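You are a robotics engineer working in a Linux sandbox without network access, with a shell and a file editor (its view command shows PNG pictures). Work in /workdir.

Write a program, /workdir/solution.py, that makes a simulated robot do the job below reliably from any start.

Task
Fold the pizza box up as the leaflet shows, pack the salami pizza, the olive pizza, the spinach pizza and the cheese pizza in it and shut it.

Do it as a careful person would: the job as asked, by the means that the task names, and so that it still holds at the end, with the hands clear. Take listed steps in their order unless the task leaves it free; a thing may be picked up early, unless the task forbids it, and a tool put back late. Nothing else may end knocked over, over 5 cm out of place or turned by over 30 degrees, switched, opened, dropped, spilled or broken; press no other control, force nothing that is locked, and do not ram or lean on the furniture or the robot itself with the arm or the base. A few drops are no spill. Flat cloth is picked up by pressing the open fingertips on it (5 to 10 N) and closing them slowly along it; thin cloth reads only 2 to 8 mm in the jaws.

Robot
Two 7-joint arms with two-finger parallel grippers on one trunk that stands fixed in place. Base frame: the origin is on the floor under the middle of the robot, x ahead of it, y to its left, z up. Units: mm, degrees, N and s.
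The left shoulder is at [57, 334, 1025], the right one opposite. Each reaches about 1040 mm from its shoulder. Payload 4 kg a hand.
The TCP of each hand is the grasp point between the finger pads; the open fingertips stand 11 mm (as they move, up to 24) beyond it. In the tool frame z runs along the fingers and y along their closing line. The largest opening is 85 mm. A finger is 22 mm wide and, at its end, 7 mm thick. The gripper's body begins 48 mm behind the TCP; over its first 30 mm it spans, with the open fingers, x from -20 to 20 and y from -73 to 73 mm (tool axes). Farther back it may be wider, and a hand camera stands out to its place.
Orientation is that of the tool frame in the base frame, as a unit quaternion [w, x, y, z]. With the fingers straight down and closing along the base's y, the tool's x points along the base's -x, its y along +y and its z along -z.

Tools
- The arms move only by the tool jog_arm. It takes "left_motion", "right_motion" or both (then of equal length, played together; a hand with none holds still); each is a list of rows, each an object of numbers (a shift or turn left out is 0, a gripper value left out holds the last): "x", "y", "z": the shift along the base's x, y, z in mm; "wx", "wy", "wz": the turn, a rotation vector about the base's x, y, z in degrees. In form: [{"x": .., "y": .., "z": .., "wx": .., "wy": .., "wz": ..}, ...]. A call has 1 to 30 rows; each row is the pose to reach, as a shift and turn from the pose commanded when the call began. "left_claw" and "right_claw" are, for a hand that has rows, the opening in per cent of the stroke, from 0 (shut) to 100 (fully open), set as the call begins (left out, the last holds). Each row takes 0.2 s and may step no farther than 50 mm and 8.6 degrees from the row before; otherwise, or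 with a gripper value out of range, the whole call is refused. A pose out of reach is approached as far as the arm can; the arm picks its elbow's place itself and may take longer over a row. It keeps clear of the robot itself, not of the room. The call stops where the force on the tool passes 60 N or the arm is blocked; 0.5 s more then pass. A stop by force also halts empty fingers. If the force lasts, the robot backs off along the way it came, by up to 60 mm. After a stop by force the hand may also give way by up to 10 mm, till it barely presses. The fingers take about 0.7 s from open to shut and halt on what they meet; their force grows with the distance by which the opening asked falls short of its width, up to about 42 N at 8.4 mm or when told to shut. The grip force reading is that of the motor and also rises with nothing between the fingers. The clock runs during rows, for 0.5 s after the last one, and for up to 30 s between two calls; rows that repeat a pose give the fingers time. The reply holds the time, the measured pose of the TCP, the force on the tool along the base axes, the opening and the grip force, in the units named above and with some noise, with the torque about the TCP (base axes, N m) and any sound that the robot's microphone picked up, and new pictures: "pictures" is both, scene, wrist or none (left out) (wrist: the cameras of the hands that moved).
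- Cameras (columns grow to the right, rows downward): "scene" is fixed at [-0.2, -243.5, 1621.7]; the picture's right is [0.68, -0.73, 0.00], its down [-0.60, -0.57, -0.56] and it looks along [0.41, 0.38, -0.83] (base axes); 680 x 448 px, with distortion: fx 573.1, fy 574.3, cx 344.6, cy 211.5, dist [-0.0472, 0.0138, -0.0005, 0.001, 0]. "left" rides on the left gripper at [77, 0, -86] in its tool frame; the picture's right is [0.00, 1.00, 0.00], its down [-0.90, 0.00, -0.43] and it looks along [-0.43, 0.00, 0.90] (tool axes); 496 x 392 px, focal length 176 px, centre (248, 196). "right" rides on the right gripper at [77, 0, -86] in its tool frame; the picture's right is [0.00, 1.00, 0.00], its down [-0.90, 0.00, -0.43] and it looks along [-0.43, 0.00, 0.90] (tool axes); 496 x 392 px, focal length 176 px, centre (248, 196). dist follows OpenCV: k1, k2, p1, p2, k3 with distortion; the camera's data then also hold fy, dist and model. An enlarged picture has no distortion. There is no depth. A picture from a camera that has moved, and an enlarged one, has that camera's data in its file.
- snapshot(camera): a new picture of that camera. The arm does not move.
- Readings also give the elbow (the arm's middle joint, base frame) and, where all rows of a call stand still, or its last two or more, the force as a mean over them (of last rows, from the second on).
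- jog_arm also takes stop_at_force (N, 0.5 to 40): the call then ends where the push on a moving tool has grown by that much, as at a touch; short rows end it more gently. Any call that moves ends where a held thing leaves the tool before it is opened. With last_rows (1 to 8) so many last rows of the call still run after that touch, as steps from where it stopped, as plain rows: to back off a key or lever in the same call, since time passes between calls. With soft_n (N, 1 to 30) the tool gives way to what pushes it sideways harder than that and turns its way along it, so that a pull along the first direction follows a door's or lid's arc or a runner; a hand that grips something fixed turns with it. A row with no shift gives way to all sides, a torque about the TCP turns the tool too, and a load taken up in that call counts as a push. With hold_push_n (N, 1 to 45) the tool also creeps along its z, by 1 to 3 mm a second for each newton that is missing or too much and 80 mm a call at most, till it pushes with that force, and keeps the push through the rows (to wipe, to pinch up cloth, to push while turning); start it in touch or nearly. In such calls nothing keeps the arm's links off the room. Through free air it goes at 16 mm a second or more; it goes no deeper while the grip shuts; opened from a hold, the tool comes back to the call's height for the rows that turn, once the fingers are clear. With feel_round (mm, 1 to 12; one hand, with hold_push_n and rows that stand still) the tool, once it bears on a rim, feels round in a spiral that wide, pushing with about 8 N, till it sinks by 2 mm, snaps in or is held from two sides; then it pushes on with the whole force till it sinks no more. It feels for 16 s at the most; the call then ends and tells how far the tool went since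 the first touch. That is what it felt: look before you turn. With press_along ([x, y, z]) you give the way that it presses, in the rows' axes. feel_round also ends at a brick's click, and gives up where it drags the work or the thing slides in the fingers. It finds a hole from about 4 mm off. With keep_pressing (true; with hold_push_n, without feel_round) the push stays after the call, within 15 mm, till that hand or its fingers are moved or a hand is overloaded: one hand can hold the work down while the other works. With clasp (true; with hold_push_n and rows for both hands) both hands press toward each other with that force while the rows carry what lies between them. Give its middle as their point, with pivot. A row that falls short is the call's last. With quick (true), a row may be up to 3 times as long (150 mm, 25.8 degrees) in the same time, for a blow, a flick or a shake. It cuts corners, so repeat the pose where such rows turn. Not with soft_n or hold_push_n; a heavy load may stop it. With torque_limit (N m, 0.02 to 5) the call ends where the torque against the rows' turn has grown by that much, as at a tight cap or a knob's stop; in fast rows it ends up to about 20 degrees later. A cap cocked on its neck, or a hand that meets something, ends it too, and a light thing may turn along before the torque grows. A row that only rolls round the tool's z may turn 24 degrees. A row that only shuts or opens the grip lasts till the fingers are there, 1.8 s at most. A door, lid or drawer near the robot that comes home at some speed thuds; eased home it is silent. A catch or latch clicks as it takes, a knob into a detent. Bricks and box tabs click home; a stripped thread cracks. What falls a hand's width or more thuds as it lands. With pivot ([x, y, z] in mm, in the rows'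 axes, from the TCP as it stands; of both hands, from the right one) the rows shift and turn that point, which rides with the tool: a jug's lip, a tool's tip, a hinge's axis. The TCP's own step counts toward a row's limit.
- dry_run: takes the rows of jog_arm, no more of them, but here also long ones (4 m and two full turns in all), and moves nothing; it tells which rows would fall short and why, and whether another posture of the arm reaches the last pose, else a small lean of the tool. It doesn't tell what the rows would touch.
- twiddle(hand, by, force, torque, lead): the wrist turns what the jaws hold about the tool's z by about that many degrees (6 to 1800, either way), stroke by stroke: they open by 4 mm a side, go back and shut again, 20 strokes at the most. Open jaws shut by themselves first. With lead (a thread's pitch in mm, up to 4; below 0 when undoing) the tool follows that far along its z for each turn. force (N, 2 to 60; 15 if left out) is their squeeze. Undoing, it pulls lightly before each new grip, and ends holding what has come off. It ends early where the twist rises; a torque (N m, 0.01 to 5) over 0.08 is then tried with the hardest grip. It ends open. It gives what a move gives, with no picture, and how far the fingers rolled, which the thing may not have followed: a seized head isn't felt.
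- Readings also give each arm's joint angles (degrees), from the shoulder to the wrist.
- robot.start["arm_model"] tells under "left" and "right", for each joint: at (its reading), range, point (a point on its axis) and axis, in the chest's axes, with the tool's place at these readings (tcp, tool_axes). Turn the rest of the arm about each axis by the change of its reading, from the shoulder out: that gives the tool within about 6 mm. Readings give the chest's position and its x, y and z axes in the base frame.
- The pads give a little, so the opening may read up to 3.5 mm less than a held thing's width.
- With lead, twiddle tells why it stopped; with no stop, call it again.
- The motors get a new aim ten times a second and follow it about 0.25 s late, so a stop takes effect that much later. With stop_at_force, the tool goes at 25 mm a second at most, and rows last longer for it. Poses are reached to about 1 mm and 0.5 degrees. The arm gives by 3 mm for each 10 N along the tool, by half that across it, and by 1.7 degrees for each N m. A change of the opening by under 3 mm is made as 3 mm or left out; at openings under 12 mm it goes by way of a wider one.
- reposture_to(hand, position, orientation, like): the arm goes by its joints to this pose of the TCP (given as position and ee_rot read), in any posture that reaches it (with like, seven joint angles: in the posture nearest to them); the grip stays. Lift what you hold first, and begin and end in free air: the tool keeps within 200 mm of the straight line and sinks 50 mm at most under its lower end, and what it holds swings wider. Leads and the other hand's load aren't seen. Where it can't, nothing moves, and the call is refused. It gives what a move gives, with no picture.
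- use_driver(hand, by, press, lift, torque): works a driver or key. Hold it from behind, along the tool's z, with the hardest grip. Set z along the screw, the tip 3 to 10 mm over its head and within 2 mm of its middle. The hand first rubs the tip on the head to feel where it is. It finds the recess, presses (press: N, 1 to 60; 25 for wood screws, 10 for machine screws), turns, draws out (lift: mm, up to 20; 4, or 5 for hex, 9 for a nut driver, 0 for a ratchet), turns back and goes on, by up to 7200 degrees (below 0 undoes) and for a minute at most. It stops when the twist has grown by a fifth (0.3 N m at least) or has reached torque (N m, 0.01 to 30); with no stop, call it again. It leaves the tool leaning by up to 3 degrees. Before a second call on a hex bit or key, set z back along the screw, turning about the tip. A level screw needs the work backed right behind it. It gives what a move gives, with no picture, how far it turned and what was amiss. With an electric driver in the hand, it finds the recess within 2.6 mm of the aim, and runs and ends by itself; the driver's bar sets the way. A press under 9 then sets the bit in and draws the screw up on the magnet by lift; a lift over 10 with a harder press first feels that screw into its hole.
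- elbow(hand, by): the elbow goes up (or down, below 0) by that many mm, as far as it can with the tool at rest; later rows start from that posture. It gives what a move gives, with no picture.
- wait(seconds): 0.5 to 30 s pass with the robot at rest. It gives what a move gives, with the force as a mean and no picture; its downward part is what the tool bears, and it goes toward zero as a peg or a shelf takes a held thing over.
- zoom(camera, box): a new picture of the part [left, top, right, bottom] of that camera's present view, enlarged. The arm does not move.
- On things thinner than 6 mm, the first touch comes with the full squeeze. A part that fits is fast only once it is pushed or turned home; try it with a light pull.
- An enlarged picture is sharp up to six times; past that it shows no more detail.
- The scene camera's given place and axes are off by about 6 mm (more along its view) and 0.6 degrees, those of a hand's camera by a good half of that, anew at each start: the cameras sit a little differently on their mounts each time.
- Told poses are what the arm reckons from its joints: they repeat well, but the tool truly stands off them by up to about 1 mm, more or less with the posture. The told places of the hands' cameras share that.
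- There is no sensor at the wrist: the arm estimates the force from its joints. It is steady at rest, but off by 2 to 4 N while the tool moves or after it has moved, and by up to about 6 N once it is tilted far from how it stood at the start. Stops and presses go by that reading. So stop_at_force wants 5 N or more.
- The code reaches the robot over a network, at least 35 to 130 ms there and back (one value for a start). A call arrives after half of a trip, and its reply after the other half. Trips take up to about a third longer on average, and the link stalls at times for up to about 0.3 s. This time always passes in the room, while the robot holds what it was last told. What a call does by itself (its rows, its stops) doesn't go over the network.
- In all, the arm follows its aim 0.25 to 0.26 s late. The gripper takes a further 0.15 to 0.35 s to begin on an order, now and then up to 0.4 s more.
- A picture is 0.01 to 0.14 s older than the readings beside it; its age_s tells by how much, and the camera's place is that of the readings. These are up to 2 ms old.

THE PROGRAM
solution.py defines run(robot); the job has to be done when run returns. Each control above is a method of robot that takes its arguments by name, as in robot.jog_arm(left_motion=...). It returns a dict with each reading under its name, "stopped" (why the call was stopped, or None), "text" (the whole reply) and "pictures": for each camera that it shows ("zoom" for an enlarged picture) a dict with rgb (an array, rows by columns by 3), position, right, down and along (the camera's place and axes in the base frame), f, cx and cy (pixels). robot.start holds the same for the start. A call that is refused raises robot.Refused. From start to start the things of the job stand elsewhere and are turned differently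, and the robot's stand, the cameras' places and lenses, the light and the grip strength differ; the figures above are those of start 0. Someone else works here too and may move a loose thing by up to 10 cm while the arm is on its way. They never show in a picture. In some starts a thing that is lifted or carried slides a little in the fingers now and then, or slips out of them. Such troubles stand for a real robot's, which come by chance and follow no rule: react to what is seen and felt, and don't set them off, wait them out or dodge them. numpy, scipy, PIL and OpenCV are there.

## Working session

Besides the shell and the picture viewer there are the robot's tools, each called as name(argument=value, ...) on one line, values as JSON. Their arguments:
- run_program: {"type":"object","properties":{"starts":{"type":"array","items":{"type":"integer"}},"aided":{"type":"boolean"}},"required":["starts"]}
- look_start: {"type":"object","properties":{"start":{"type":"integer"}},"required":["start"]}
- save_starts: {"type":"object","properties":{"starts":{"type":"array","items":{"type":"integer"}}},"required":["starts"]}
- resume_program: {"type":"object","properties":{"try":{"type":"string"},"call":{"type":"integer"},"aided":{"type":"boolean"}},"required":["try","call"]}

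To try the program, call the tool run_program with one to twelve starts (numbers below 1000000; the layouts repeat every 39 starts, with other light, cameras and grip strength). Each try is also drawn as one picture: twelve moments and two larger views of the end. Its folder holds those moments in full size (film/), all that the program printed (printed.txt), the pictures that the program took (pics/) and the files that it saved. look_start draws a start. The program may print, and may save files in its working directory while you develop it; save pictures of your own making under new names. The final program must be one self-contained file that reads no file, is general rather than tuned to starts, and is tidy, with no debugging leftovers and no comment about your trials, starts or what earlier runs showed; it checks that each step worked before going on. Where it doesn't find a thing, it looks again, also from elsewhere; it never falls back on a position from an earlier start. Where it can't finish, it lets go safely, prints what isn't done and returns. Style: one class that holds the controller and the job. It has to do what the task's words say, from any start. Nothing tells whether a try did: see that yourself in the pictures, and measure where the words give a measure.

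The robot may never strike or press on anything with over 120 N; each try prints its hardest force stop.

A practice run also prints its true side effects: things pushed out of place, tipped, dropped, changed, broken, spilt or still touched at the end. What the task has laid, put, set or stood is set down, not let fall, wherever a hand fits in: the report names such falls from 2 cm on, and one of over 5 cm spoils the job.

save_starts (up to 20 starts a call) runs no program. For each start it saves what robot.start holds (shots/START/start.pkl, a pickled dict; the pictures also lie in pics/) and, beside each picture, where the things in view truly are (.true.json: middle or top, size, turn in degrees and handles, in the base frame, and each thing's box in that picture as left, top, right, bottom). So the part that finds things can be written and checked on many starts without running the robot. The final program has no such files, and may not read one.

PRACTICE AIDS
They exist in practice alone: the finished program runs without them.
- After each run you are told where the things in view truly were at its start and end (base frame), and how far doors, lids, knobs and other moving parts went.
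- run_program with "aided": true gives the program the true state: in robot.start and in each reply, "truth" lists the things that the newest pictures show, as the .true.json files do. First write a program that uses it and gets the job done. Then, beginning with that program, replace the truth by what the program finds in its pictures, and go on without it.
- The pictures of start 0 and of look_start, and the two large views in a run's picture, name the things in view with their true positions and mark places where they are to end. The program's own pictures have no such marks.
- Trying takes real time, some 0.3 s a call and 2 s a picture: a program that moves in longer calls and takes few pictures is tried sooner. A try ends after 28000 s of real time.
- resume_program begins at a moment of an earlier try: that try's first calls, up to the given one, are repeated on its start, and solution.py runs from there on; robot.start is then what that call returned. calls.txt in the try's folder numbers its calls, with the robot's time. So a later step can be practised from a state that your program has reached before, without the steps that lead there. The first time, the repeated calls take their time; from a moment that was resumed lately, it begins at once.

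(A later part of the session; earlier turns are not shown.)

```bash
cd /workdir && cat src/z_dev.py src/build.py dev/drop.py dev/d1.py | head -220; cat src/a_head.py src/h_job.py
```

```text
# ======================= development harness (not part of the final program)
import pickle, time, traceback, builtins
np.set_printoptions(precision=1, suppress=True, linewidth=220)
_log = open('log.txt', 'w')
def print(*a):
    _log.write(' '.join(map(str, a)) + '\n'); _log.flush()
    if a and str(a[0]).startswith(('Not done', 'Done', 'SUM', 'Could not')): builtins.print(*a)
class Spy:
    def __init__(s, robot):
        s.robot = robot; s.Refused = robot.Refused; s.start = robot.start; s.n = CALL0; s.T = {}; s.job = None; s.pic = 0
        if 'left_position' not in s.start: s.start = s.wait(seconds=.5)
    def truth(s, r):
        tr = r.get('truth')
        if not tr: return
        if isinstance(tr, dict): tr = tr.get('things', tr)
        out = []
        for t in tr:
            o = s.T.get(t['name']); s.T[t['name']] = t
            if 'now' in t and abs(t['now'] - s.T.get('_' + t['name'], 0)) > .95:
                s.T['_' + t['name']] = t['now']
                out.append('%s=%.0f' % (t['name'][10:].replace('left ', 'N').replace('right ', 'F').replace(' ', '_'), t['now']))
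            if 'tilt' in t and o and (np.abs(np.subtract(o['centre'], t['centre'])).max() > 1.5 or abs(o['yaw'] - t['yaw']) > 1 or o['tilt'] != t['tilt']):
                out.insert(0, '%s %s y%s t%s' % (t['name'], [int(x) for x in t['centre']], t['yaw'], t['tilt']))
        if out: print('      T:', ' '.join(dict.fromkeys(out)))
    def __getattr__(s, name):
        def call(**k):
            import sys
            f = sys._getframe(1); tags = []
            while f and len(tags) < 1:
                if f.f_code.co_name not in ('move_both', 'move', 'shift', 'press', 'wait', 'look', '<listcomp>', '<lambda>', 'locate'): tags.append(f.f_code.co_name)
                f = f.f_back
            try: r = getattr(s.robot, name)(**k)
            except s.Refused as e:
                print('REFUSED', tags, e); raise
            s.n += 1; j = s.job
            if name == 'jog_arm' and j:
                keep = j.reply; j.reply = r; msg = ''
                for h in HANDS:
                    if h + '_motion' in k:
                        st = j.stance(h); msg += '%s %s F%s o%.1f g%.0f ' % (h[0].upper(), np.r_[j.in_box(st), st[3] - j.estimate[YAW], st[4:] @ j.turn()[:2, :2]], j.force(h), r[h + '_opening'], r[h + '_grip_force'])
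                j.reply = keep
                extra = [l for l in r['text'].split('\n') if not l.startswith(('time_s', 'left_', 'right_', 'chest', 'truth', 'stops so far', 'left joints', 'right joints'))]
                extra = re.sub(r'the force on the tool changed by as much.*', 'touch', ' | '.join(extra)).replace('the held thing left the tool; the commanded pose is now the measured one', 'LEFT')
                print('#%d %.0fs %s' % (s.n, r['time_s'], tags[0]), msg, extra[:220])
            s.truth(r)
            return r
        return call
class Dev(PizzaBoxJob):
    def make_view(s, hand, picture):
        v = super().make_view(hand, picture); s.robot.pic += 1
        rec = dict(hand=hand, picture=dict(picture, rgb=cv2.imencode('.png', picture['rgb'])[1]), reply={k: x for k, x in s.reply.items() if k not in ('pictures', 'truth')},
                   aim=s.aim, estimate=s.estimate.copy(), T=dict(s.robot.T), call=s.robot.n, state=s.state())
        pickle.dump(rec, open('v%03d.pkl' % s.robot.n, 'wb')); v['call'] = s.robot.n
        return v
    def state(s):
        return {k: x for k, x in vars(s).items() if k not in ('robot', 'reply', 'rims', 'steps')}
    def report(s, tag=''):
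        T = s.robot.T; b = T.get('pizza box'); e = s.estimate; out = []
        for n, i in FOLD.items():
            t = T.get('pizza box ' + n.replace('near', 'left').replace('far', 'right').replace('wing', 'lid wing').replace('flap', 'lid flap'))
            if (t and abs(t['now'] - e[i]) > 2) or (not t and abs(e[i]) > 1 and not b): out.append('%s %.0f(%s)' % (n, e[i], t and round(t['now'])))
        print('   E#%d' % s.robot.n, tag, e[:4], 'err', b and e[:4] - [*b['centre'][:2], 740, b['yaw']], ', '.join(out))
    def calibrate(s, views, table=None):
        ok = super().calibrate(views, table); s.report('calib %s L%s R%s' % (ok, np.round(s.estimate[MOUNT['left']], 2), np.round(s.estimate[MOUNT['right']], 2))); return ok
    def track(s, views, estimate, worked):
        r = super().track(views, estimate, worked); s.worth = getattr(s, 'worth', []) + [round(float(r[1]), 2)]; return r
    def locate(s, hand, *worked, **k):
        s.worth = []
        try: v = super().locate(hand, *worked, **k)
        finally: s.report('%s %s %s' % (hand[0].upper(), s.worth, ' '.join('[%s %.0f]' % (n, s.angle(n)) for n in worked)))
        s.mark(); return v
    def confirm(s, view, pose):
        r = super().confirm(view, pose); print('   C', r if r is None else r - pose, '%.2f' % s.fit_pizza([view], pose)[1]); return r
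    def find_pizzas(s, views, middle, reach):
        r = super().find_pizzas(views, middle, reach)
        if len(views) < 2: return r
        T = [t for n, t in s.robot.T.items() if n.endswith(' pizza')]; out = []
        for n, p in r:
            t = min(T, key=lambda t: s.apart(p, t['centre'])) if T else None
            out.append('%s%s %s' % (n, '(!%s)' % t['name'] if t and t['name'] != n + ' pizza' else '', np.r_[p[:3] - t['centre'] - (0, 0, 6), (p[3] - t['yaw']) % 180 - 90, p[4:], t['tilt']] if t else p))
        print('   P#%d' % s.robot.n, '; '.join(out)); return r
    def in_hand(s):
        r = super().in_hand(); print('   H#%d' % s.robot.n, r, s.reply['right_grip_force']); return r
    def lid_is_down(s):
        r = super().lid_is_down(); print('   LID', r); return r
    def attempt(s, name, step):
        s.mark(); print('STEP', s.robot.n, name); return super().attempt(name, step)
    def mark(s):
        pickle.dump(s.state(), open('state%03d.pkl' % s.robot.n, 'wb'))
def run(robot):
    spy = Spy(robot); job = Dev(spy); spy.job = job; vars(job).update(STATE or {}); t0 = time.time()
    try: script(job)
    except Exception: print(traceback.format_exc()); builtins.print(traceback.format_exc().splitlines()[-1])
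    print('real time', time.time() - t0, 'cpu', time.process_time())
"""build.py script.py [run call]  -> dev solution;  build.py final -> tidy solution"""
import sys,glob,pickle,base64
parts=sorted(glob.glob('/workdir/src/[a-y]_*.py'))
src=''.join(open(p).read() for p in parts).rstrip()+'\n'
if sys.argv[1]=='final':
    src+='\n\ndef run(robot):\n    PizzaBoxJob(robot).run()\n'
else:
    call=0; state=None
    if len(sys.argv)>3:
        call=int(sys.argv[3]); state=pickle.load(open(glob.glob('/workdir/runs/%s*/state%03d.pkl'%(sys.argv[2],call))[0],'rb'))
    src+=open('/workdir/src/z_dev.py').read()+'CALL0=%d\nimport base64\nSTATE=pickle.loads(base64.b64decode(%r))\n'%(call,base64.b64encode(pickle.dumps(state)))+open('/workdir/dev/'+sys.argv[1]).read()
open('/workdir/solution.py','w').write(src); compile(src,'s','exec')
def script(j):
    j.spots=[]; j.move("left", j.at(0, 330, 280, 270, (0, -15)))
    move=j.move; todo=dict(DROPS)
    def sab(hand,*way,**k):
        import sys
        if sys._getframe(1).f_code.co_name=='set_in_box' and len(way)==2 and not k and j.packed in todo:
            v=todo.pop(j.packed); a,b=way; va,vb=j.in_box(a)[1],j.in_box(b)[1]
            if v=='other':
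                o=min((p for p in j.pizzas if j.apart(p,j.load['pose'])>30),key=lambda p:j.apart(p,j.load['pose'])); m=np.r_[o[:2]+(8,-28),a[2:]]; move(hand,m,m)
            else:
                m=a+(b-a)*(v-va)/(vb-va); move(hand,a,m,m)
            print('DROP',v); move(hand,m,m,m,opening=62); return move(hand,b)
        return move(hand,*way,**k)
    j.move=sab
    for name in PIZZAS:
        print('STEP',j.robot.n,name)
        try: j.pack(name)
        except RuntimeError as e:
            print('Could not',e); j.draw_back(); j.packed+=1
DROPS={0:'other',1:-103,2:-82,3:-125}
def script(j):
    j.spots=[]; j.move("left", j.at(0, 330, 280, 270, (0, -15)))
    move=j.move; todo=dict(DROPS)
    def sab(hand,*way,**k):
        import sys
        if sys._getframe(1).f_code.co_name=='set_in_box' and len(way)==2 and not k and j.packed in todo:
            v=todo.pop(j.packed); a,b=way; va,vb=j.in_box(a)[1],j.in_box(b)[1]
            if v=='other':
                o=min((p for p in j.pizzas if j.apart(p,j.load['pose'])>30),key=lambda p:j.apart(p,j.load['pose'])); m=np.r_[o[:2]+(8,-28),a[2:]]; move(hand,m,m)
            else:
                m=a+(b-a)*(v-va)/(vb-va); move(hand,a,m,m)
            print('DROP',v); move(hand,m,m,m,opening=62); return move(hand,b)
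        return move(hand,*way,**k)
    j.move=sab
    for name in PIZZAS:
        print('STEP',j.robot.n,name)
        try: j.pack(name)
        except RuntimeError as e:
            print('Could not',e); j.draw_back(); j.packed+=1
"""Folds a pizza box blank, packs four pizzas in it and shuts it.

Box frame: the origin is on the table under the middle of the base panel, v runs toward
the lid, u across the blank (away from the robot) and w up. Units: mm, degrees, N, s.

A stance is [x, y, z, yaw, lean x, lean y]: the place of the shut fingertips, the turn of
the hand about its fingers and the way that the fingers lean from straight down. The pose
of a pizza is the stance that points squarely at the middle of its cheese.
"""
import contextlib
import re
from functools import partial

import cv2
import numpy as np
from scipy.spatial.transform import Rotation

HANDS = ("left", "right")
DOWN = Rotation.from_quat([0, 1, 0, 0])
TIP = 24.0  # from the TCP to the end of the shut fingers
WRIST = 334.0  # from the end of the shut fingers to the wrist
CARD = 3.0
WORK_YAW = {"left": 270, "right": -90}  # fingers close along u, cameras on the lid's side
WORK_LEAN = {"left": -1, "right": 1}  # each hand leans in along v from its own side
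OTHER = {"left": "right", "right": "left"}
POSTURES = {"left": ((350, 280, 1000, 25, 0, 0), [-40, 20, -55, 108, 17, 72, 135]),
            "right": ((350, -130, 1000, -10, 0, 0), [-5, 20, -55, 100, 17, 72, 120])}
DRAG_SPOTS = {"left": (0, 250), "right": (0, 0)}

PIZZAS = ("salami", "olive", "spinach", "cheese")
PIZZA = np.array([71.0, 51.0])
CHEESE = np.array([62.0, 44.5])
CHEESE_HEIGHT = 16.0
THICKNESS = 19.0
BOARD = 10.0
CARRY = 66.0  # the height at which a held pizza clears the walls
SLOTS = ((-36, 42), (36, 42), (-36, -36), (36, -36))
TILTS = ((0, 0), (0, 35), (0, 55), (40, 0))  # how a pizza may lean after a fall

# The blank. Name: (parent, a point on the crease, way from the crease, convex outline).
SIDE = [(91.5, -93.2), (139.6, -93.2), (139.6, 93.2), (91.5, 93.2)]
FRONT_EAR = [(94.6, -93.2), (137.6, -93.2), (137.6, -132), (128, -152), (94.6, -152)]
BACK_EAR = [(94.6, 93.2), (137.6, 93.2), (137.6, 128), (128, 148), (94.6, 148)]
WING = [(87.4, 151), (97, 155), (108, 165), (118, 178), (127.2, 195), (127.2, 306), (87.4, 321)]
MIRROR = np.array([-1, 1])
PANELS = {
    "base": (None, (0, 0), (0, 1), [(-91.5, -96.6), (91.5, -96.6), (91.5, 96.6), (-91.5, 96.6)]),
    "near side": ("base", (-91.5, 0), (-1, 0), MIRROR * SIDE),
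    "far side": ("base", (91.5, 0), (1, 0), SIDE),
    "near front ear": ("near side", (0, -93.2), (0, -1), MIRROR * FRONT_EAR),
    "far front ear": ("far side", (0, -93.2), (0, -1), FRONT_EAR),
    "near back ear": ("near side", (0, 93.2), (0, 1), MIRROR * BACK_EAR),
    "far back ear": ("far side", (0, 93.2), (0, 1), BACK_EAR),
    "front wall": ("base", (0, -96.6), (0, -1), [(-93, -96.6), (93, -96.6), (93, -144.7), (-93, -144.7)]),
    "wall top": ("front wall", (0, -144.7), (0, -1), [(-88, -144.7), (88, -144.7), (88, -151.3), (-88, -151.3)]),
    "inner wall": ("wall top", (0, -151.3), (0, -1), [(-88, -151.3), (88, -151.3), (85.5, -197), (-85.5, -197)]),
    "near tab": ("inner wall", (0, -197), (0, -1), [(-67, -197), (-33, -197), (-34, -200), (-66, -200)]),
    "far tab": ("inner wall", (0, -197), (0, -1), [(67, -197), (33, -197), (34, -200), (66, -200)]),
    "back wall": ("base", (0, 96.6), (0, 1), [(-91.5, 96.6), (91.5, 96.6), (91.5, 144.7), (-91.5, 144.7)]),
    "lid": ("back wall", (0, 144.7), (0, 1), [(-87.4, 144.7), (87.4, 144.7), (87.4, 328), (-87.4, 328)]),
    "near wing": ("lid", (-87.4, 0), (-1, 0), MIRROR * WING),
    "far wing": ("lid", (87.4, 0), (1, 0), WING),
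    "flap": ("lid", (0, 328), (0, 1), [(-82, 328), (82, 328), (71, 368), (-71, 368)]),
}
LID_SHAPES = [{"back wall": wall, "lid": lid, "flap": flap}  # shut, and the ways in which it springs open
              for wall, lid, flap in ((88, 93, 86), (88, 48, 65), (50, 48, 65))]

# Places in the estimate: the box's pose, its fold angles and the hand cameras' mounting errors.
X, Y, Z, YAW = range(4)
FOLD = {name: 4 + i for i, name in enumerate(PANELS)}
MOUNT = {hand: slice(4 + len(PANELS) + 6 * i, 10 + len(PANELS) + 6 * i) for i, hand in enumerate(HANDS)}


class PizzaBoxJob:

    # ---------------------------------------------------------------- shutting the box

    def shut_lid(self):
        """Step 8 of the leaflet. Tells whether the lid went all the way down.

        The open left hand swings the lid over with one finger and keeps the back wall upright with the other.
        The right hand first backs the box, then tucks the flap in and presses the lid home.
        """

        def front(v, w):
            return self.at(0, *((v, w) - 11 * self.direction(35)), -90, (0, 35))

        def back(place, finger, lean):
            tips = place + finger * 42.5 * self.direction(-lean)
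            return self.at(0, *(tips - 13 * self.direction(90 - lean)), 180, (0, -lean))

        def pushing(wall, crease, along, lean):
            return back(self.on_lid(wall, crease, along, -4), 1, lean)

        def ajar(angle):
            return back((95.5, np.interp(angle, [30, 70], [44, 38])), -1, angle + 4.5)

        def tuck(*stations):
            self.move_both({"left": [ajar(angle) for angle, _, _ in stations],
                            "right": [front(v, w) for _, v, w in stations]})

        self.move_both({"left": [self.at(0, 380, 270, 180, (0, -30))],
                        "right": [self.at(0, -110, 130, -90, (0, 35))]}, {"left": 85, "right": 0})
        self.locate("right", shapes=LID_SHAPES)
        self.move_both({"left": [self.at(0, 380, 270, 180, (0, -30)), pushing(30, 0, 172, 30)],
                        "right": [front(-125, 90), front(-110, 30)]})
        self.move("right", front(-99.5, 28), step=10)
        self.move("left", pushing(40, 0, 170, 33), pushing(55, 0, 165, 45), pushing(66, 3, 140, 62),
                  back((150, 36), -1, 74.5), ajar(70), ajar(70), step=15)
        self.move("left", *map(ajar, (63, 56, 50, 44, 38, 33, 28, 24, 21, 18, 18)))
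        self.move("right", front(-125, 40), front(-125, 97), step=20)
        self.move("right", *[front(v, w) for v, w in ((-104, 94), (-96, 87), (-90, 83), (-81, 80), (-81, 80))], step=6)
        tuck((16.5, -80.5, 75), (15, -80.5, 70), (13, -80.5, 65.5), (11, -81.5, 64.5), (9, -83, 64.5))
        tucked = self.stance("left")[2] < self.aim["left"][2] + 7
        if tucked:
            tuck((7, -85, 64.5), (6, -88, 64.5), (6, -100, 66))
        self.move("right", front(-135, 66), front(-135, 120), step=20)
        if tucked:
            self.move("right", front(-50, 120), front(-50, 92), step=20)
            self.press("right", 10, rows=20)
        level = self.in_box(self.stance("right"))[2] - 11 * np.sin(np.radians(35))
        self.shift("left", (0, 5, 10), (0, 30, 100), (0, 180, 230))
        self.shift("right", (0, 0, 10), (0, 0, 100), step=10)
        return level < 54

    def lid_is_down(self):
        """Looks across the box from its near side: a lid that stood open would hide the table beyond its rim."""
        self.move("right", self.at(-110, -150, 170, -90, (0, 30)))
        view = self.locate("right", shapes=LID_SHAPES)
        rim, strip = self.at(0, 0, 50, 0), self.grid(1, 0.1)
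        return all(self.rectify(view, view["free"] & (view["kind"] <= 0), rim, middle + strip * size).mean() > 0.6
                   for middle, size in (((99.5, -60), (2.5, 20)), ((0, 112), (60, 5))))

    def shut(self):
        for _ in range(3):
            pressed = self.shut_lid()
            self.wait(5)
            if self.lid_is_down() and pressed:
                return
        raise RuntimeError("the lid would not stay shut")

    # ---------------------------------------------------------------- the whole job

    def place_blank(self):
        self.take_postures()
        self.choose_place(self.survey())
        self.place_box(touching=True)

    def place_tray(self):
        """Slides the tray toward the board, so that there is table under all of the lid."""
        self.place = max(self.board[X] - 18, 340), min(max(self.board[Y] + 132, 90), self.board[Y] + 225)
        self.let_go()
        self.place_box()

    def tuck_near_back_ear(self):
        """The hand must not lean over the ear's crease, so it is left to the one that reaches it upright."""
        if self.reaches("right", self.at(-110, 135, 16, 0, (0, 5))):
            self.tuck_ear("near back ear", "right", 5, (0, 225))
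        else:
            lean = self.least_lean("left", 10, (-140, 108, 16), (-89, 78, 16))
            self.tuck_ear("near back ear", "left", lean, (-8, -25))

    def steps(self):
        """The steps of the leaflet in their order. The flap is left springy, as it has to keep the lid shut."""
        side = {"to": 142, "least": 81, "rest": 86, "force": 14, "dwell": 12}
        wing = {"to": 148, "least": 89, "rest": 95, "force": 13}
        return [
            ("lay the blank square", self.place_blank),
            ("fold the near side", partial(self.fold, "near side", "right", -35, 15, (8, 25), **side)),
            ("fold the far side", partial(self.fold, "far side", "left", 35, 15, (-8, -25), **side)),
            ("tuck the far back ear", partial(self.tuck_ear, "far back ear", "left", 10, (-8, -25))),
            ("tuck the near back ear", self.tuck_near_back_ear),
            ("tuck the near front ear", partial(self.tuck_ear, "near front ear", "right", 15, (0, 225))),
            ("tuck the far front ear", partial(self.tuck_ear, "far front ear", "right", 22, (0, 225))),
            ("fold and latch the front wall", self.fold_front),
            ("slide the tray to the board", self.place_tray),
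            ("fold the far wing", partial(self.fold, "far wing", "left", 265, 15, (0, 190), dwell=6, **wing)),
            ("fold the flap", partial(self.fold, "flap", "left", 0, 0, (0, 190), to=115, least=48, rest=59)),
            ("fold the near wing", partial(self.fold, "near wing", "right", 215, 25, (0, 280), dwell=3, **wing)),
            ("raise the lid", self.raise_lid),
            *[("pack the %s pizza" % name, partial(self.pack, name)) for name in PIZZAS],
            ("shut the lid", self.shut)]

    def draw_back(self):
        """Sets down what is held, lets go and takes both hands up, clear of everything."""
        self.holder = None
        self.settle(*HANDS)
        if self.load:
            with contextlib.suppress(RuntimeError, self.robot.Refused):
                down = self.aim["right"].copy()
                down[2] = self.estimate[Z] + 3
                self.move("right", down, step=5, stop_at_force=6)
            self.load = None
        for hand in HANDS:
            with contextlib.suppress(RuntimeError, self.robot.Refused):
                rise = max(self.estimate[Z] + 150 - self.aim[hand][2], 0)
                self.shift(hand, *[(0, 0, 0)] * 3, (0, 0, rise), opening=self.reply[hand + "_opening"] + 14)
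        self.settle(*HANDS)

    def attempt(self, name, step):
        """Does a step, and begins it anew from free air if it goes wrong. Tells whether it worked."""
        for again in range(3):
            try:
                if again:
                    self.take_postures()
                step()
                return True
            except (RuntimeError, self.robot.Refused) as trouble:
                print("Could not %s: %s." % (name, trouble))
                self.draw_back()
        return False

    def run(self):
        steps = self.steps()
        while steps and self.attempt(*steps[0]):
            steps.pop(0)
        if steps:
            print("Not done: %s." % ", ".join(name for name, _ in steps))
        else:
            print("Done: the box is folded, packed and shut.")
```

```bash
cd /workdir && sed -i "s/('robot', 'reply', 'rims', 'steps')/('robot', 'reply', 'rims', 'steps', 'move')/" src/z_dev.py && python3 src/build.py d1.py 049_start0 356 && echo ok
```

```text
ok
```

resume_program(try="049_start0", call=356, aided=true)

```text
start 0: the program ran to its end; ended at 1112 s after 386 calls; force stops 0; side effects: pz spinach broken; pz cheese broken; pz olive was dropped, not set down; olive pizza was let fall 6 cm into its place; cheese pizza was let fall 3 cm into its place; picture: runs/051_start0/film.png
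truly, at the start (base frame, mm): pizza box middle [486.0, 268.0, 741.0], turned 2.0 degrees; salami pizza middle [407.0, -132.0, 760.0], turned -92.0 degrees; pizza box inside top [486.0, 269.0, 743.0], turned 2.0 degrees; olive pizza middle [405.0, -48.0, 760.0], turned -90.0 degrees; spinach pizza middle [521.0, -129.0, 760.0], turned -88.0 degrees; cheese pizza middle [519.0, -45.0, 760.0], turned -86.0 degrees; serving board middle [463.0, -88.0, 745.0], turned -89.0 degrees; pizza box left side middle [371.0, 263.0, 741.0], turned to 0.0 degrees (shut 90.0, open 0.0); pizza box back wall middle [482.0, 388.0, 741.0], turned to -0.0 degrees (shut 90.0, open 0.0); green shaker lid middle [720.0, -50.0, 820.0], turned -90.0 degrees; pizza box front wall middle [491.0, 147.0, 741.0], turned to -0.0 degrees (shut 90.0, open 0.0); pizza box right side middle [602.0, 272.0, 741.0], turned to 0.0 degrees (shut 90.0, open 0.0); pizza box left back ear middle [366.0, 383.0, 741.0], turned to 0.0 degrees (shut 90.0, open 0.0); pizza box wall top middle [492.0, 120.0, 741.0], turned to -0.0 degrees (shut 90.0, open 0.0); pizza box left front ear middle [376.0, 141.0, 741.0], turned to -0.0 degrees (shut 90.0, open 0.0); pizza box right back ear middle [597.0, 392.0, 741.0], turned to 0.0 degrees (shut 90.0, open 0.0)
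truly, at the end (base frame, mm): pizza box middle [431.0, 122.0, 741.0], turned 2.0 degrees; salami pizza middle [392.0, 167.0, 753.0], turned -176.0 degrees; pizza box inside top [431.0, 123.0, 743.0], turned 2.0 degrees; olive pizza middle [447.0, -22.0, 758.0], turned -174.0 degrees; spinach pizza middle [393.0, 85.0, 753.0], turned -178.0 degrees; cheese pizza middle [475.0, -7.0, 788.0], turned -180.0 degrees; pizza box lid flap middle [423.0, 402.0, 900.0], turned to 55.9 degrees (shut 90.0, open 0.0); serving board middle [463.0, -88.0, 745.0], turned -89.0 degrees; pizza box lid middle [425.0, 330.0, 825.0], turned to -0.9 degrees (shut 90.0, open 0.0); pizza box left lid wing middle [340.0, 319.0, 842.0], turned to 95.8 degrees (shut 90.0, open 0.0); pizza box right lid wing middle [510.0, 324.0, 842.0], turned to 97.0 degrees (shut 90.0, open 0.0); pizza box wall top middle [433.0, 28.0, 790.0], turned to 88.6 degrees (shut 90.0, open 0.0); pizza box front wall middle [433.0, 25.0, 766.0], turned to 89.4 degrees (shut 90.0, open 0.0); pizza box inner wall middle [433.0, 32.0, 766.0], turned to 90.5 degrees (shut 90.0, open 0.0); green shaker lid middle [720.0, -50.0, 820.0], turned -90.0 degrees; pizza box back wall middle [427.0, 237.0, 756.0], turned to 37.5 degrees (shut 90.0, open 0.0)
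truly, parts that move: pizza box left side turns from 90 (shut) to 0 (open) degrees: 0 at the start, 0 to 89.2 on the way, 89.2 at the end; pizza box back wall turns from 90 (shut) to 0 (open) degrees: -0 at the start, -0 to 39.3 on the way, 37.5 at the end; pizza box front wall turns from 90 (shut) to 0 (open) degrees: -0 at the start, -0 to 90.5 on the way, 89.4 at the end; pizza box right side turns from 90 (shut) to 0 (open) degrees: 0 at the start, 0 to 89.2 on the way, 89.2 at the end; pizza box left back ear turns from 90 (shut) to 0 (open) degrees: 0 at the start, 0 to 93.5 on the way, 93.5 at the end; pizza box wall top turns from 90 (shut) to 0 (open) degrees: -0 at the start, -0 to 88.6 on the way, 88.6 at the end; pizza box left front ear turns from 90 (shut) to 0 (open) degrees: -0 at the start, -0 to 89.6 on the way, 89.6 at the end; pizza box right back ear turns from 90 (shut) to 0 (open) degrees: 0 at the start, 0 to 93 on the way, 93 at the end
Could not the olive pizza was not found
Could not the cheese pizza was not found
```

```bash
cd /workdir && cat dev/lg.sh; grep -v "^ *T: [A-Za-z_]*=" runs/051_start0/log.txt | cut -c1-210 | awk '/^#/{ if ($3=="see_pizzas") next } {print}' | head -150
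```

```text
#!/bin/bash
# lg.sh RUN_startN from to [width]
awk -v a=$2 -v b=$3 'BEGIN{n=a} { if (match($0,/^#[0-9]+/)) n=substr($0,2,RLENGTH-1)+0; else if (NR==1) n=0; if (n>=a && n<=b) print }' /workdir/runs/$1/log.txt | if [ -z "$P" ]; then sed -E 's/(cheese|spinach|olive|salami) pizza \[[^]]*\] y[-0-9.]+ t[0-9]+ ?//g'; else cat; fi | sed -E 's/ +/ /g; s/\[ /[/g; s/ \]/]/g; s/ -?0\.[0-9]? -?0\.[0-9]?\]/]/g' | grep -v "^ T: *$" | cut -c1-${4:-200}
#357 561s script L [  0.8 329.6 280.  270.1   0.1 -15. ] F[-1.8 -0.   0.3] o0.0 g34  
STEP 357 salami
#358 563s sab R [ -3.2 -28.  149.4 -90.7   0.5  34.8] F[-2.4  2.1  0.3] o20.0 g0  
#359 565s sab R [  -2.3 -272.7  149.5  -92.1    0.     0.2] F[-1.   1.8  1.1] o0.0 g34  
#362 568s sab R [  88.1 -274.5  150.9  -92.1    0.     0.2] F[-0.9  0.  -0.5] o0.0 g34  
   P#364 olive [-1.2  0.1 -0.3  1.  -2.2 -9.   0. ]; cheese [-1.2 -0.1 -0.5  0.   3.  -9.8  0. ]; spinach [-0.9 -1.1  0.5  1.2  1.5  6.   0. ]; salami [-1.  -0.7  1.  -0.8 -1.5  4.5  0. ]
#365 577s sab R [ -33.3 -254.4   66.    -4.1    0.2    0.1] F[-1.5  0.1  1.5] o64.8 g0  
   C [1.  0.5 0.  0.5 0.  0. ] 0.29
#368 579s sab R [ -32.9 -254.1   36.2   -4.4    0.1   -0. ] F[-2.1  1.5  0.9] o64.8 g0  
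   C [ 0.   0.   0.  -0.2  0.   0. ] 0.27
#371 581s sab R [ -33.  -253.4   30.9   -4.6   -0.2   -0.1] F[-0.6  1.4  0.4] o64.8 g0  
#372 583s sab R [ -31.9 -253.5   10.9   -4.6   -0.1   -0.1] F[-0.2  1.   1.5] o64.8 g0  
#373 585s sab R [ -32.  -253.4   11.5   -4.6   -0.1   -0.1] F[-0.1  1.4  3.3] o45.6 g2  
#374 588s sab R [ -31.8 -253.3   68.   -90.2    0.     0. ] F[-0.8  2.2  0.1] o45.6 g2  
      T: salami pizza [408, -131, 816] y-178.0 t0
   C [ 2.   0.   0.  -2.2  0.   0. ] 0.14
   H#376 [2. 0.] 2.1
#377 591s sab R [ -25.5 -197.3   67.5  -89.9   -0.2    0. ] F[-0.5  0.8  0.8] o45.6 g2  
      T: salami pizza [412, -75, 815] y-178.0 t0
DROP other
#378 592s sab R [ -25.5 -197.3   67.6  -90.4   -0.1    0.1] F[-0.1  0.5  1.1] o62.4 g0  
      T: salami pizza [413, -87, 773] y-180.0 t24
#379 594s sab R [-37.   42.1  66.8 -90.4  -0.2  -0.1] F[-0.1  0.7  0.3] o62.4 g0  
      T: salami pizza [413, -91, 772] y-180.0 t22
#380 595s sab R [-37.2  41.5  67.5 -90.4  -0.1   0.1] F[-0.4  0.6  0.8] o62.4 g0  
      T: salami pizza [413, -93, 772] y-180.0 t21
   E#382 R [0.95]  [430.5 121.5 740.    1.7] err [-0.5 -0.5 -0.  -0.3] front wall 93(89)
#383 597s sab R [-34.5  42.5  67.8 -89.7  -0.1   0.2] F[-0.7  0.9  1.1] o62.4 g0  
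      T: salami pizza [413, -95, 771] y-180.0 t20
   C None 0.03
   H#385 None 0.1
#386 600s sab R [-34.9  42.5  67.6 -89.7  -0.1   0.1] F[-0.8  0.5  0.8] o58.3 g0  
#387 601s sab R [-35.   42.3 133.  -89.7  -0.1   0.1] F[-0.3  0.6  1. ] o58.3 g0  
#388 602s sab R [-35.1  42.5 149.6 -89.7  -0.2   0.1] F[-0.1  1.1  0.7] o58.3 g0  
#389 604s sab R [   0.  -272.   149.8  -91.5    0.1    0.2] F[0.3 2.6 0. ] o0.0 g31  
#392 607s sab R [  89.4 -274.6  150.4  -92.1   -0.1   -0.2] F[-0.9  0.4 -0.6] o0.0 g31  
   P#394 cheese [ -0.9  -0.2   0.5   0.    2.2 -10.5   0. ]; spinach [-0.6 -1.   0.7  1.   0.   6.   0. ]; salami [ -0.9  -2.9 -12.5   1.5 -10.5   6.   20. ]; olive [ -5.5   4.7 -14.    0.5   1.5 -18.2   0. ]
#395 614s sab R [ -25.6 -219.6   65.3  -90.1   -0.2    0.2] F[-0.7  0.4  0.8] o65.1 g0  
   C None 0.02
#398 617s sab R [ -24.8 -219.8  150.1  -90.1    0.     0.3] F[-0.8  1.6  1.5] o65.1 g0  
#399 619s sab R [   0.3 -271.2  150.1  -91.8    0.2   -0.2] F[0.1 1.5 1.5] o0.0 g32  
#402 621s sab R [  89.2 -274.1  149.1  -91.7   -0.1   -0.2] F[-1.3  0.4  1.3] o0.0 g32  
   P#404 cheese [ -1.2  -0.    1.   -0.2   3.  -12.    0. ]; spinach [-0.8 -0.9  1.2  0.8  0.   6.8  0. ]; olive [ -0.8   2.6   2.    2.8  -4.5 -25.    0. ]; salami [ -1.3  -3.  -13.3   1.5  -9.    4.5  20. ]; 
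#405 628s sab R [ -25.4 -219.8   66.5  -90.1   -0.    -0.2] F[0.4 2.  2.3] o65.6 g0  
#406 629s sab R [ -25.3 -219.6   34.2  -90.    -0.2    0.1] F[0.3 1.1 1. ] o65.6 g0  
#407 630s sab R [ -26.2 -219.1   30.   -90.1   -0.2    0.1] F[-0.4  1.1  0.5] o65.6 g0  
#408 631s sab R [ -26.3 -219.2   10.   -90.1   -0.2    0.1] F[-0.8  1.1  0.2] o65.6 g0  
#409 633s sab R [ -26.2 -219.2   10.2  -90.1   -0.2    0. ] F[-0.8  1.1  1.4] o45.6 g2  
      T: salami pizza [411, -96, 771] y-179.0 t19
#410 634s sab R [ -25.8 -218.7   75.7  -90.1   -0.1    0.1] F[-1.5  1.8 -0.4] o45.6 g2  
      T: salami pizza [411, -96, 836] y-179.0 t19
   C None -0.00
   H#412 [ 1.1 -0.5] 1.8
#413 639s sab R [-35.9  41.5  75.3 -89.9   0.2  -0.1] F[-1.2  0.5  0.1] o45.6 g2  
      T: salami pizza [393, 164, 836] y-179.0 t19
#414 639s sab R [-35.9  41.4  75.3 -89.9   0.2  -0.1] F[-1.1  0.2  0.1] o45.6 g2  
   E#416 R [0.94]  [430.5 121.6 740.    1.7] err [-0.5 -0.4 -0.  -0.3] front wall 93(89)
#417 641s sab R [-36.1  41.4  75.  -90.   -0.2   0.2] F[-1.1  1.3  0.9] o45.6 g1  
      T: salami pizza [393, 164, 835] y-179.0 t20
   C None 0.00
   H#419 [ 1.  -0.6] 2.4
#420 644s sab R [-36.9  41.9  35.5 -90.   -0.1   0.2] F[1.  1.  1.1] o45.6 g2  
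      T: salami pizza [392, 165, 796] y-179.0 t19
      T: salami pizza [392, 165, 797] y-179.0 t20
   C None 0.01
   H#422 [ 1.  -0.6] 2.3
#423 647s sab R [-36.8  42.2  11.2 -90.   -0.2   0.2] F[-0.9  0.9  0.8] o45.6 g2  
      T: salami pizza [392, 165, 772] y-179.0 t19
#424 649s sab R [-36.9  42.2  11.2 -90.   -0.2   0.2] F[-0.9  1.1  1.3] o58.1 g0  
      T: salami pizza [392, 167, 753] y-176.0 t0
#425 650s sab R [-37.2  42.4  77.7 -90.   -0.2   0.2] F[-0.4  1.1  0. ] o58.1 g0  
#426 651s sab R [ -0.3   0.  150.2 -90.   -0.   -0.2] F[-0.5  1.3  1.1] o0.0 g34  
   E#428 R [0.9]  [430.4 121.8 740.    1.8] err [-0.6 -0.2 -0.  -0.2] front wall 93(89)
   C [-2.2  4.5  0.   2.   0.   0. ] 0.27
STEP 428 olive
#429 653s sab R [ -0.2  -0.  150.3 -90.1  -0.1  -0.1] F[-0.5  1.1  1.5] o0.0 g34  
#430 655s sab R [  -0.8 -271.6  149.1  -91.7    0.2   -0. ] F[0.  1.3 1.4] o0.0 g34  
#433 658s sab R [  89.4 -274.2  150.2  -91.6    0.1   -0.1] F[-0.5  0.3  1.3] o0.0 g34  
   P#435 cheese [ -0.9   0.1   0.2  -0.2   3.  -11.2   0. ]; olive [-1.   0.4 -0.   1.2 -1.5 -9.   0. ]; spinach [-0.5 -1.   0.7  1.   0.8  5.2  0. ]
#436 668s sab R [ -32.3 -168.    65.9   -0.6   -0.1   -0.1] F[0.6 2.  0.2] o64.8 g0  
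   C [ 0.5  0.2  0.  -0.5  0.   0. ] 0.27
#439 670s sab R [ -30.8 -168.    35.6   -0.3   -0.1    0. ] F[0.1 0.5 0.5] o64.8 g0  
   C [ 0.   0.2  0.  -0.5  0.   0. ] 0.24
#442 673s sab R [ -30.9 -168.7   31.8   -1.3   -0.1    0. ] F[-1.2  1.2  0.7] o64.8 g0  
#443 674s sab R [ -31.5 -169.6   12.3   -1.3   -0.1   -0.1] F[-0.7  1.7  0.3] o64.8 g0  
#444 676s sab R [ -30.7 -169.1   12.6   -1.3    0.     0. ] F[-0.4  2.9  2.1] o45.6 g3  
#445 680s sab R [ -30.8 -168.6   73.6  -89.7   -0.1    0.1] F[0.9 2.2 0.1] o45.6 g2  
      T: olive pizza [405, -48, 821] y-178.0 t0
   C [1.5 0.  0.  0.  0.  0. ] 0.16
   H#447 [ 2.5 -0.2] 1.6
#448 682s sab R [  35.6 -103.2   73.3  -90.1   -0.1    0.1] F[0.2 1.6 0.4] o45.6 g2  
      T: olive pizza [469, 20, 820] y-178.0 t0
DROP -103
#449 684s sab R [  35.5 -103.4   73.4  -90.1    0.     0.2] F[0.  1.2 0.8] o62.4 g0  
      T: olive pizza [447, -23, 760] y-174.0 t180
#450 685s sab R [ 36.5  41.3  72.6 -90.3  -0.1  -0.1] F[0.  1.  1.4] o62.4 g0  
#451 686s sab R [ 35.4  41.6  73.  -90.1  -0.1   0.1] F[-0.6  0.5  1.1] o62.4 g0  
   E#453 R [0.95]  [430.3 121.5 740.    1.7] err [-0.7 -0.5 -0.  -0.3] front wall 93(89)
#454 688s sab R [ 37.   41.7  73.2 -90.1  -0.1   0.1] F[-0.1  0.5  1. ] o62.4 g0  
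   C None 0.02
   H#456 None 0.1
#457 691s sab R [ 36.8  41.9  73.1 -90.1   0.3  -0.3] F[-0.1  1.3  1.3] o58.3 g0  
#458 692s sab R [ 35.9  41.8 139.2 -90.1   0.1  -0.2] F[-0.6  1.9  2.1] o58.3 g0  
#459 693s sab R [ 36.   42.  149.8 -89.9  -0.   -0.3] F[-0.7  0.8  1.4] o58.3 g0  
#460 695s sab R [  -1.2 -271.3  150.   -91.4    0.2   -0.2] F[-0.3  0.5  2.1] o0.0 g34  
#463 697s sab R [  89.6 -273.6  149.8  -91.8   -0.3    0. ] F[0.7 1.9 0.4] o0.0 g33  
   P#465 cheese [ -0.4   0.3   0.5  -0.5   2.2 -11.2   0. ]; spinach [-0.6 -0.8  0.5  1.   0.   6.   0. ]
#466 704s sab R [  89.5 -273.7  150.   -91.8   -0.2    0. ] F[0.6 1.9 0.6] o0.0 g33  
#467 705s sab R [  43.8 -178.5  150.2  -91.9    0.2    0.1] F[0.6 1.1 1.7] o0.0 g33  
#470 707s sab R [ -45.9 -175.6  150.   -91.9    0.5    0.1] F[-0.4  1.3  2.1] o0.0 g34  
   P#472 cheese [-0.5 -0.9  1.5  0.5  0.   3.8  0. ]; spinach [ 0.8 -2.3 -1.   1.2  1.   0.8  0. ]
#473 714s sab R [ -45.9 -175.6  150.   -91.9    0.2    0.1] F[-0.5  1.9  2. ] o0.0 g33  
#474 715s sab R [-46.3 -40.6 149.  -91.7  -0.3  -0.4] F[-0.8  1.8  0.8] o0.0 g33  
#477 718s sab R [ 42.4 -43.  149.9 -91.6  -0.1  -0.1] F[-1.6  1.2  0.6] o0.0 g34  
   P#479 salami [-1.1  0.3  0.2 -0.2  3.8  0.   0. ]
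#480 725s sab R [ 42.4 -43.1 149.9 -91.6  -0.1  -0.1] F[-1.6  1.3  0.7] o0.0 g34  
#481 728s sab R [  19.4 -311.   149.6  -91.6   -0.1   -0.1] F[-0.   1.8  0.5] o0.0 g33  
#484 730s sab R [ -71.7 -310.   149.9  -91.6   -0.    -0.2] F[-0.2  0.5  0.5] o0.0 g33  
   P#486 cheese [-0.2  0.2 -0.3 -0.5  2.2 -5.2  0. ]; spinach [ 0.  -1.  -1.3  1.   0.8  6.   0. ]
#487 737s sab R [ -71.4 -309.9  149.7  -91.6   -0.1   -0.1] F[-0.4  0.5  0.3] o0.0 g33  
#488 739s sab R [  99.5 -274.1  151.   -91.7    0.2    0.3] F[-1.3  2.2  0.3] o0.0 g33  
#491 741s sab R [ 188.8 -277.4  148.1  -91.7   -0.5    0. ] F[ 0.1  2.3 -0.3] o0.0 g33  
   P#493 cheese [ -0.6  -0.2   0.7   0.8  -1.5 -10.5   0. ]; spinach [-0.8 -1.2  0.2  0.8 -0.8  5.2  0. ]
#494 748s sab R [ 188.9 -277.5  149.4  -91.7   -0.2    0. ] F[0.4 2.3 0.3] o0.0 g34  
#495 750s sab R [ 106.8 -383.4  149.9  -91.7   -0.2    0. ] F[0.1 1.5 1.8] o0.0 g33  
#498 752s sab R [  16.6 -382.2  149.5  -91.7    0.2   -0.1] F[0.9 1.  0.6] o0.0 g33  
   P#500 spinach [-1.1 -0.  -0.5 -0.2  2.2 -6.8  0. ]
Could not the olive pizza was not found
#502 762s sab L [ -0.1 329.8 280.1 270.2   0.2 -14.9] F[-1.1 -0.3 -0.6] o14.0 g0  
#503 764s sab R [  16.6 -382.2  149.5  -91.7    0.1   -0.1] F[0.7 1.3 0.5] o14.0 g0  
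STEP 504 spinach
#505 765s sab R [  16.7 -382.3  150.7  -91.7    0.1   -0.1] F[0.4 1.3 0.7] o14.0 g0  
#506 767s sab R [  -0.4 -271.1  150.7  -91.9    0.2   -0. ] F[-1.3  2.4  0.8] o0.0 g33  
#509 769s sab R [  89.7 -274.4  149.4  -91.9    0.     0. ] F[0.1 0.9 1.8] o0.0 g33  
   P#511 cheese [ -0.7   0.3   0.5  -0.5   3.  -12.    0. ]; spinach [-0.8 -0.9  0.2  1.2  1.5  6.   0. ]
#512 779s sab R [  82.9 -254.    66.     1.7   -0.    -0.1] F[-0.1  1.   0.3] o64.8 g0  
   C [ 0.8  0.5  0.  -0.5  0.   0. ] 0.30
#515 782s sab R [  82.5 -253.2   36.3    1.7   -0.1   -0.1] F[-0.4  1.3  1. ] o64.8 g0  
   C [ 0.   0.   0.  -0.5  0.   0. ] 0.28
#518 784s sab R [  82.1 -254.    31.4    0.3   -0.    -0.1] F[0.4 0.7 0.7] o64.8 g0  
#519 786s sab R [  82.5 -254.2   11.5    0.3   -0.    -0.1] F[-0.1  1.6  1.4] o64.8 g0  
#520 788s sab R [  82.4 -254.1   11.9    0.3   -0.    -0.1] F[0.4 2.1 2.9] o45.6 g2  
#521 792s sab R [  83.2 -254.6   68.2  -90.3    0.1   -0.2] F[0.2 2.1 1.1] o45.6 g2  
      T: spinach pizza [521, -131, 816] y-178.0 t0
   C [ 2.5 -0.5  0.  -1.5  0.   0. ] 0.15
   H#523 [ 2.5 -0.4] 2.3
#524 795s sab R [-36.6 -81.9  66.9 -90.1   0.    0.3] F[ 0.2 -0.4  1.6] o45.6 g2  
      T: spinach pizza [396, 38, 815] y-178.0 t0
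DROP -82
#525 797s sab R [-36.7 -81.9  67.1 -90.3   0.    0.3] F[ 0.2 -0.4  1.6] o62.4 g0  
```

```bash
cd /workdir && P=1 dev/lg.sh 051_start0 525 690 170 | grep -v "see_pizzas" | awk '/^#/{ if ($0 ~ / 1(49|50|51|48)\.?[0-9]? -9/ && $0 ~ /o0.0/) next } {print}' | head -110
```

```text
#525 797s sab R [-36.7 -81.9 67.1 -90.3] F[0.2 -0.4 1.6] o62.4 g0 
 T: spinach pizza [390, 50, 778] y-178.0 t58
#526 798s sab R [-36. -35.6 67.2 -90.3] F[1.9 1.5 1.4] o62.4 g0 
 C [-1.8 5. 0. 2.] 0.31
 C None 0.08
 H#530 [-11. -11.1] 0.0
#531 801s sab R [-25.2 -24.9 28.7 -90.1] F[-0.4] o62.4 g0 
 C None 0.03
 H#533 None 0.0
#534 804s sab R [-25.2 -25. 28.6 -90.3] F[-0.3] o58.3 g0 
#535 806s sab R [-25.9 -24.7 93.7 -90.1] F[-0.8 1.2 1.2] o58.3 g0 
#536 806s sab R [-25.4 -24.6 149.4 -90.3] F[0.1 2.3 0.3] o58.3 g0 
 P#542 cheese [-0.6 0. 0.5 -0.5 3. -11.2 0.]
 P#549 cheese [-0.2 -0.8 0.7 0.5 0.8 6. 0.]; spinach [1.3 8.9 -2. -5.2 4.5 -49. 58.]
#550 829s sab R [-41.1 -62.2 82.6 -95.] F[-0.8] o60.5 g0 
 C [-1.8 -3.8 0. 5.5] 0.20
#553 832s sab R [-42.7 -65.4 51.7 -95.] F[0.2 -0.1 1.3] o60.5 g0 
 C [0. -1.2 0. 1.2] 0.22
#556 834s sab R [-42.9 -71.5 48.3 -88.2] F[-0.2 2.3 -0.3] o60.5 g0 
#557 835s sab R [-42.5 -71.2 30.2 -88.2] F[0. 0. 2.] o60.5 g0 
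#558 838s sab R [-42.5 -71. 31.6 -88.2] F[-0.7 -0.5 4.7] o38.1 g10 stopped in row 4 (right hand): LEFT
 T: spinach pizza [390, 50, 778] y-176.0 t58
#559 839s sab R [-43.3 -70.4 30.1 -88.2] F[0.2 0.7 1.] o44.8 g1 
 T: spinach pizza [389, 52, 778] y-177.0 t58
#560 843s sab R [-42.5 -69.9 97.6 1.5] F[-0.1 1.4 0.5] o44.8 g1 
 T: spinach pizza [388, 50, 846] y-87.0 t58
#561 845s sab R [82.2 -253.3 98. 1.4] F[0.1] o44.8 g1 
 T: spinach pizza [518, -129, 846] y-87.0 t58
 C [3. 2.5 0. -5.8] 0.15
 H#563 [10.8 -0.4] 0.5
#564 850s sab R [81.9 -253.6 41.6 1.4] F[-1.2 2.8 0.] o44.8 g1 
 T: spinach pizza [518, -129, 790] y-87.0 t58
#565 851s sab R [81.9 -253.6 41.7 1.4] F[-1.1 2.7 0.4] o58.1 g0 
 T: spinach pizza [544, -128, 760] y-87.0 t0
#566 853s sab R [81.8 -253.1 106.8 1.4] F[-0.7 1.6 0.4] o58.1 g0 
#567 854s sab R [81.7 -253.1 149.3 1.4] F[0.] o58.1 g0 
 P#573 cheese [-0.6 0. 0.7 -0.5 2.2 -10.5 0.]; spinach [-0.5 -0.9 2.2 2.2 3. 16.5 0.]
#574 867s sab R [105.4 -253.2 69.6 -86.5] F[0.1 1.5 0.3] o85.3 g0 
 C [0. 1. 0. 0.2] 0.23
#577 870s sab R [106.1 -253. 38.3 -86.5] F[0.] o85.3 g0 
 C [0. 1.2 0. 0.2] 0.18
#580 872s sab R [105.9 -248.8 29.8 -85.9] F[0.4 1.5 2.6] o85.3 g0 
#581 873s sab R [105.6 -248.9 10.3 -85.9] F[0.3 2.1 2.2] o85.3 g0 
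#582 875s sab R [105.8 -249.1 10.7 -85.9] F[1.4 1.4 2.5] o65.9 g2 
#583 877s sab R [106. -249.8 72.3 -94.3] F[0.5 2.1 -0.2] o65.9 g1 
 T: spinach pizza [543, -129, 821] y-94.0 t0
#584 879s sab R [-32.2 -253.1 72.3 -94.3] F[0.2 1.3 0.6] o65.9 g1 
 T: spinach pizza [405, -136, 821] y-94.0 t0
 C None 0.07
 H#586 [-0.6 -1.8] 0.7
#587 884s sab R [-31.8 -253. 17.8 -94.3] F[-0.1 1. 0.6] o65.6 g0 
 T: spinach pizza [406, -136, 767] y-94.0 t0
#588 885s sab R [-31.7 -252.9 17.8 -94.3] F[-0.2 1.2 0.8] o78.8 g0 
 T: spinach pizza [406, -136, 760] y-92.0 t0
#589 886s sab R [-32. -253. 83.8 -94.3] F[-0.5 0.4 1.1] o78.3 g0 
#590 887s sab R [-31.8 -253.2 151.2 -94.3] F[-0.8] o78.3 g0 
 P#596 cheese [-0.5 0.1 0.2 -0.5 3. -10.5 0.]; spinach [-1.2 -2.5 -0.5 0. -0.8 7.5 0.]
#597 900s sab R [-33.2 -258.6 66.1 -3.8] F[0.8] o64.8 g0 
 C [1. -0.5 0. 1.] 0.28
#600 902s sab R [-32.6 -259.6 36. -3.6] F[0. 1.5 1.5] o64.8 g0 
 C [-0.2 0. 0. -0.2] 0.26
#603 904s sab R [-32.1 -260. 31.8 -3.] F[-0.1] o64.8 g0 
#604 906s sab R [-33. -259.8 11.7 -3.] F[-0.8 1.2 2.1] o64.8 g0 
#605 908s sab R [-33. -259.9 12. -3.] F[-1.3 1.2 2.7] o45.1 g1 
 T: spinach pizza [406, -139, 760] y-92.0 t0
#606 912s sab R [-32. -259.3 68. -89.8] F[-0.5 2. 0.8] o45.1 g1 
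 T: spinach pizza [406, -139, 816] y-178.0 t0
 C [2.8 -0.8 0. -1.5] 0.16
 H#608 [2.8 -0.9] 1.1
#609 915s sab R [-36.4 -35. 68.3 -90.] F[0.3] o45.1 g1 
 T: spinach pizza [395, 85, 816] y-178.0 t0
 C [-1.8 4.8 0. 2.] 0.31
 C [2.8 -0.8 0. 0.] 0.14
 H#613 [2.7 -0.8] 0.3
#614 918s sab R [-38.2 -35. 29. -90.] F[0.3 1.1 2.1] o45.1 g1 
 T: spinach pizza [393, 85, 776] y-178.0 t0
 C [2.5 -0.5 0. -0.5] 0.17
 H#616 [2.5 -0.5] 0.8
#617 922s sab R [-38.7 -34.7 4.7 -90.1] F[-0.4 1.2 2.6] o45.1 g1 
 T: spinach pizza [393, 85, 753] y-178.0 t0
#618 924s sab R [-38.7 -34.6 4.7 -90.1] F[-0.2 1.2 1.7] o58.3 g0 
#619 925s sab R [-37.9 -35.1 70.6 -90.1] F[-1.5 1.8 1.3] o58.3 g0 
 E#622 R [0.89] [430.2 121.6 740. 1.8] err [-0.8 -0.4] front wall 93(89)
 C [-5.5 -0.2 0. 1.5] 0.15
STEP 622 cheese
 P#629 cheese [-0.4 0. 0.7 -0.2 1.5 -10.5 0.]
#630 943s sab R [82.8 -169.6 66.8 2.6] F[-0.8 2.3 1.1] o65.1 g0 
 C [0.5 0.2 0. -0.5] 0.26
#633 945s sab R [83.8 -169.8 36.5 3.4] F[-0.3 1.9 0.6] o65.1 g0 
 C [-0.2 0. 0. 0.5] 0.23
#636 947s sab R [83.7 -171.4 32.3 2.9] F[-0.8 0.5 1.] o65.1 g0 
#637 949s sab R [83.3 -171.1 11.7 2.9] F[0. 1.3 2.2] o65.1 g0 
#638 951s sab R [83. -170.9 13.3 2.9] F[-0.1 1.5 2.4] o45.9 g3 
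#639 955s sab R [84.1 -171.1 72.4 -90.] F[-1. 1.6 1.] o45.6 g2 
 T: cheese pizza [519, -47, 819] y-178.0 t0
 C [1.5 -0.5 0. -0.5] 0.15
 H#641 [2.7 -0.4] 1.6
#642 958s sab R [35.2 -125. 73.4 -89.8] F[-1.4] o45.6 g2 
 T: cheese pizza [469, -3, 820] y-178.0 t0
DROP -125
#643 959s sab R [35.3 -125.1 73.4 -89.8] F[-1.4 0.7 1.6] o62.9 g0 
 T: cheese pizza [475, -8, 789] y180.0 t18
#644 960s sab R [35.2 -36.1 72.9 -90.] F[-0.8 1. 0.9] o62.9 g0 
 C None 0.01
#647 962s sab R [36.2 36.3 72.9 -90.] F[-0.2 2.2 1.1] o62.9 g0 
 E#649 R [0.96] [430.1 121. 740. 1.7] err [-0.9 -1.] front wall 93(89)
#650 965s sab R [35.9 -36.1 72.4 -90.] F[-0.8 2.1 1.] o62.9 g0 
 C None 0.05
 H#652 None 0.1
#653 968s sab R [36. -36.1 72.3 -89.9] F[-0.9 1.6 0.9] o58.9 g0 
```

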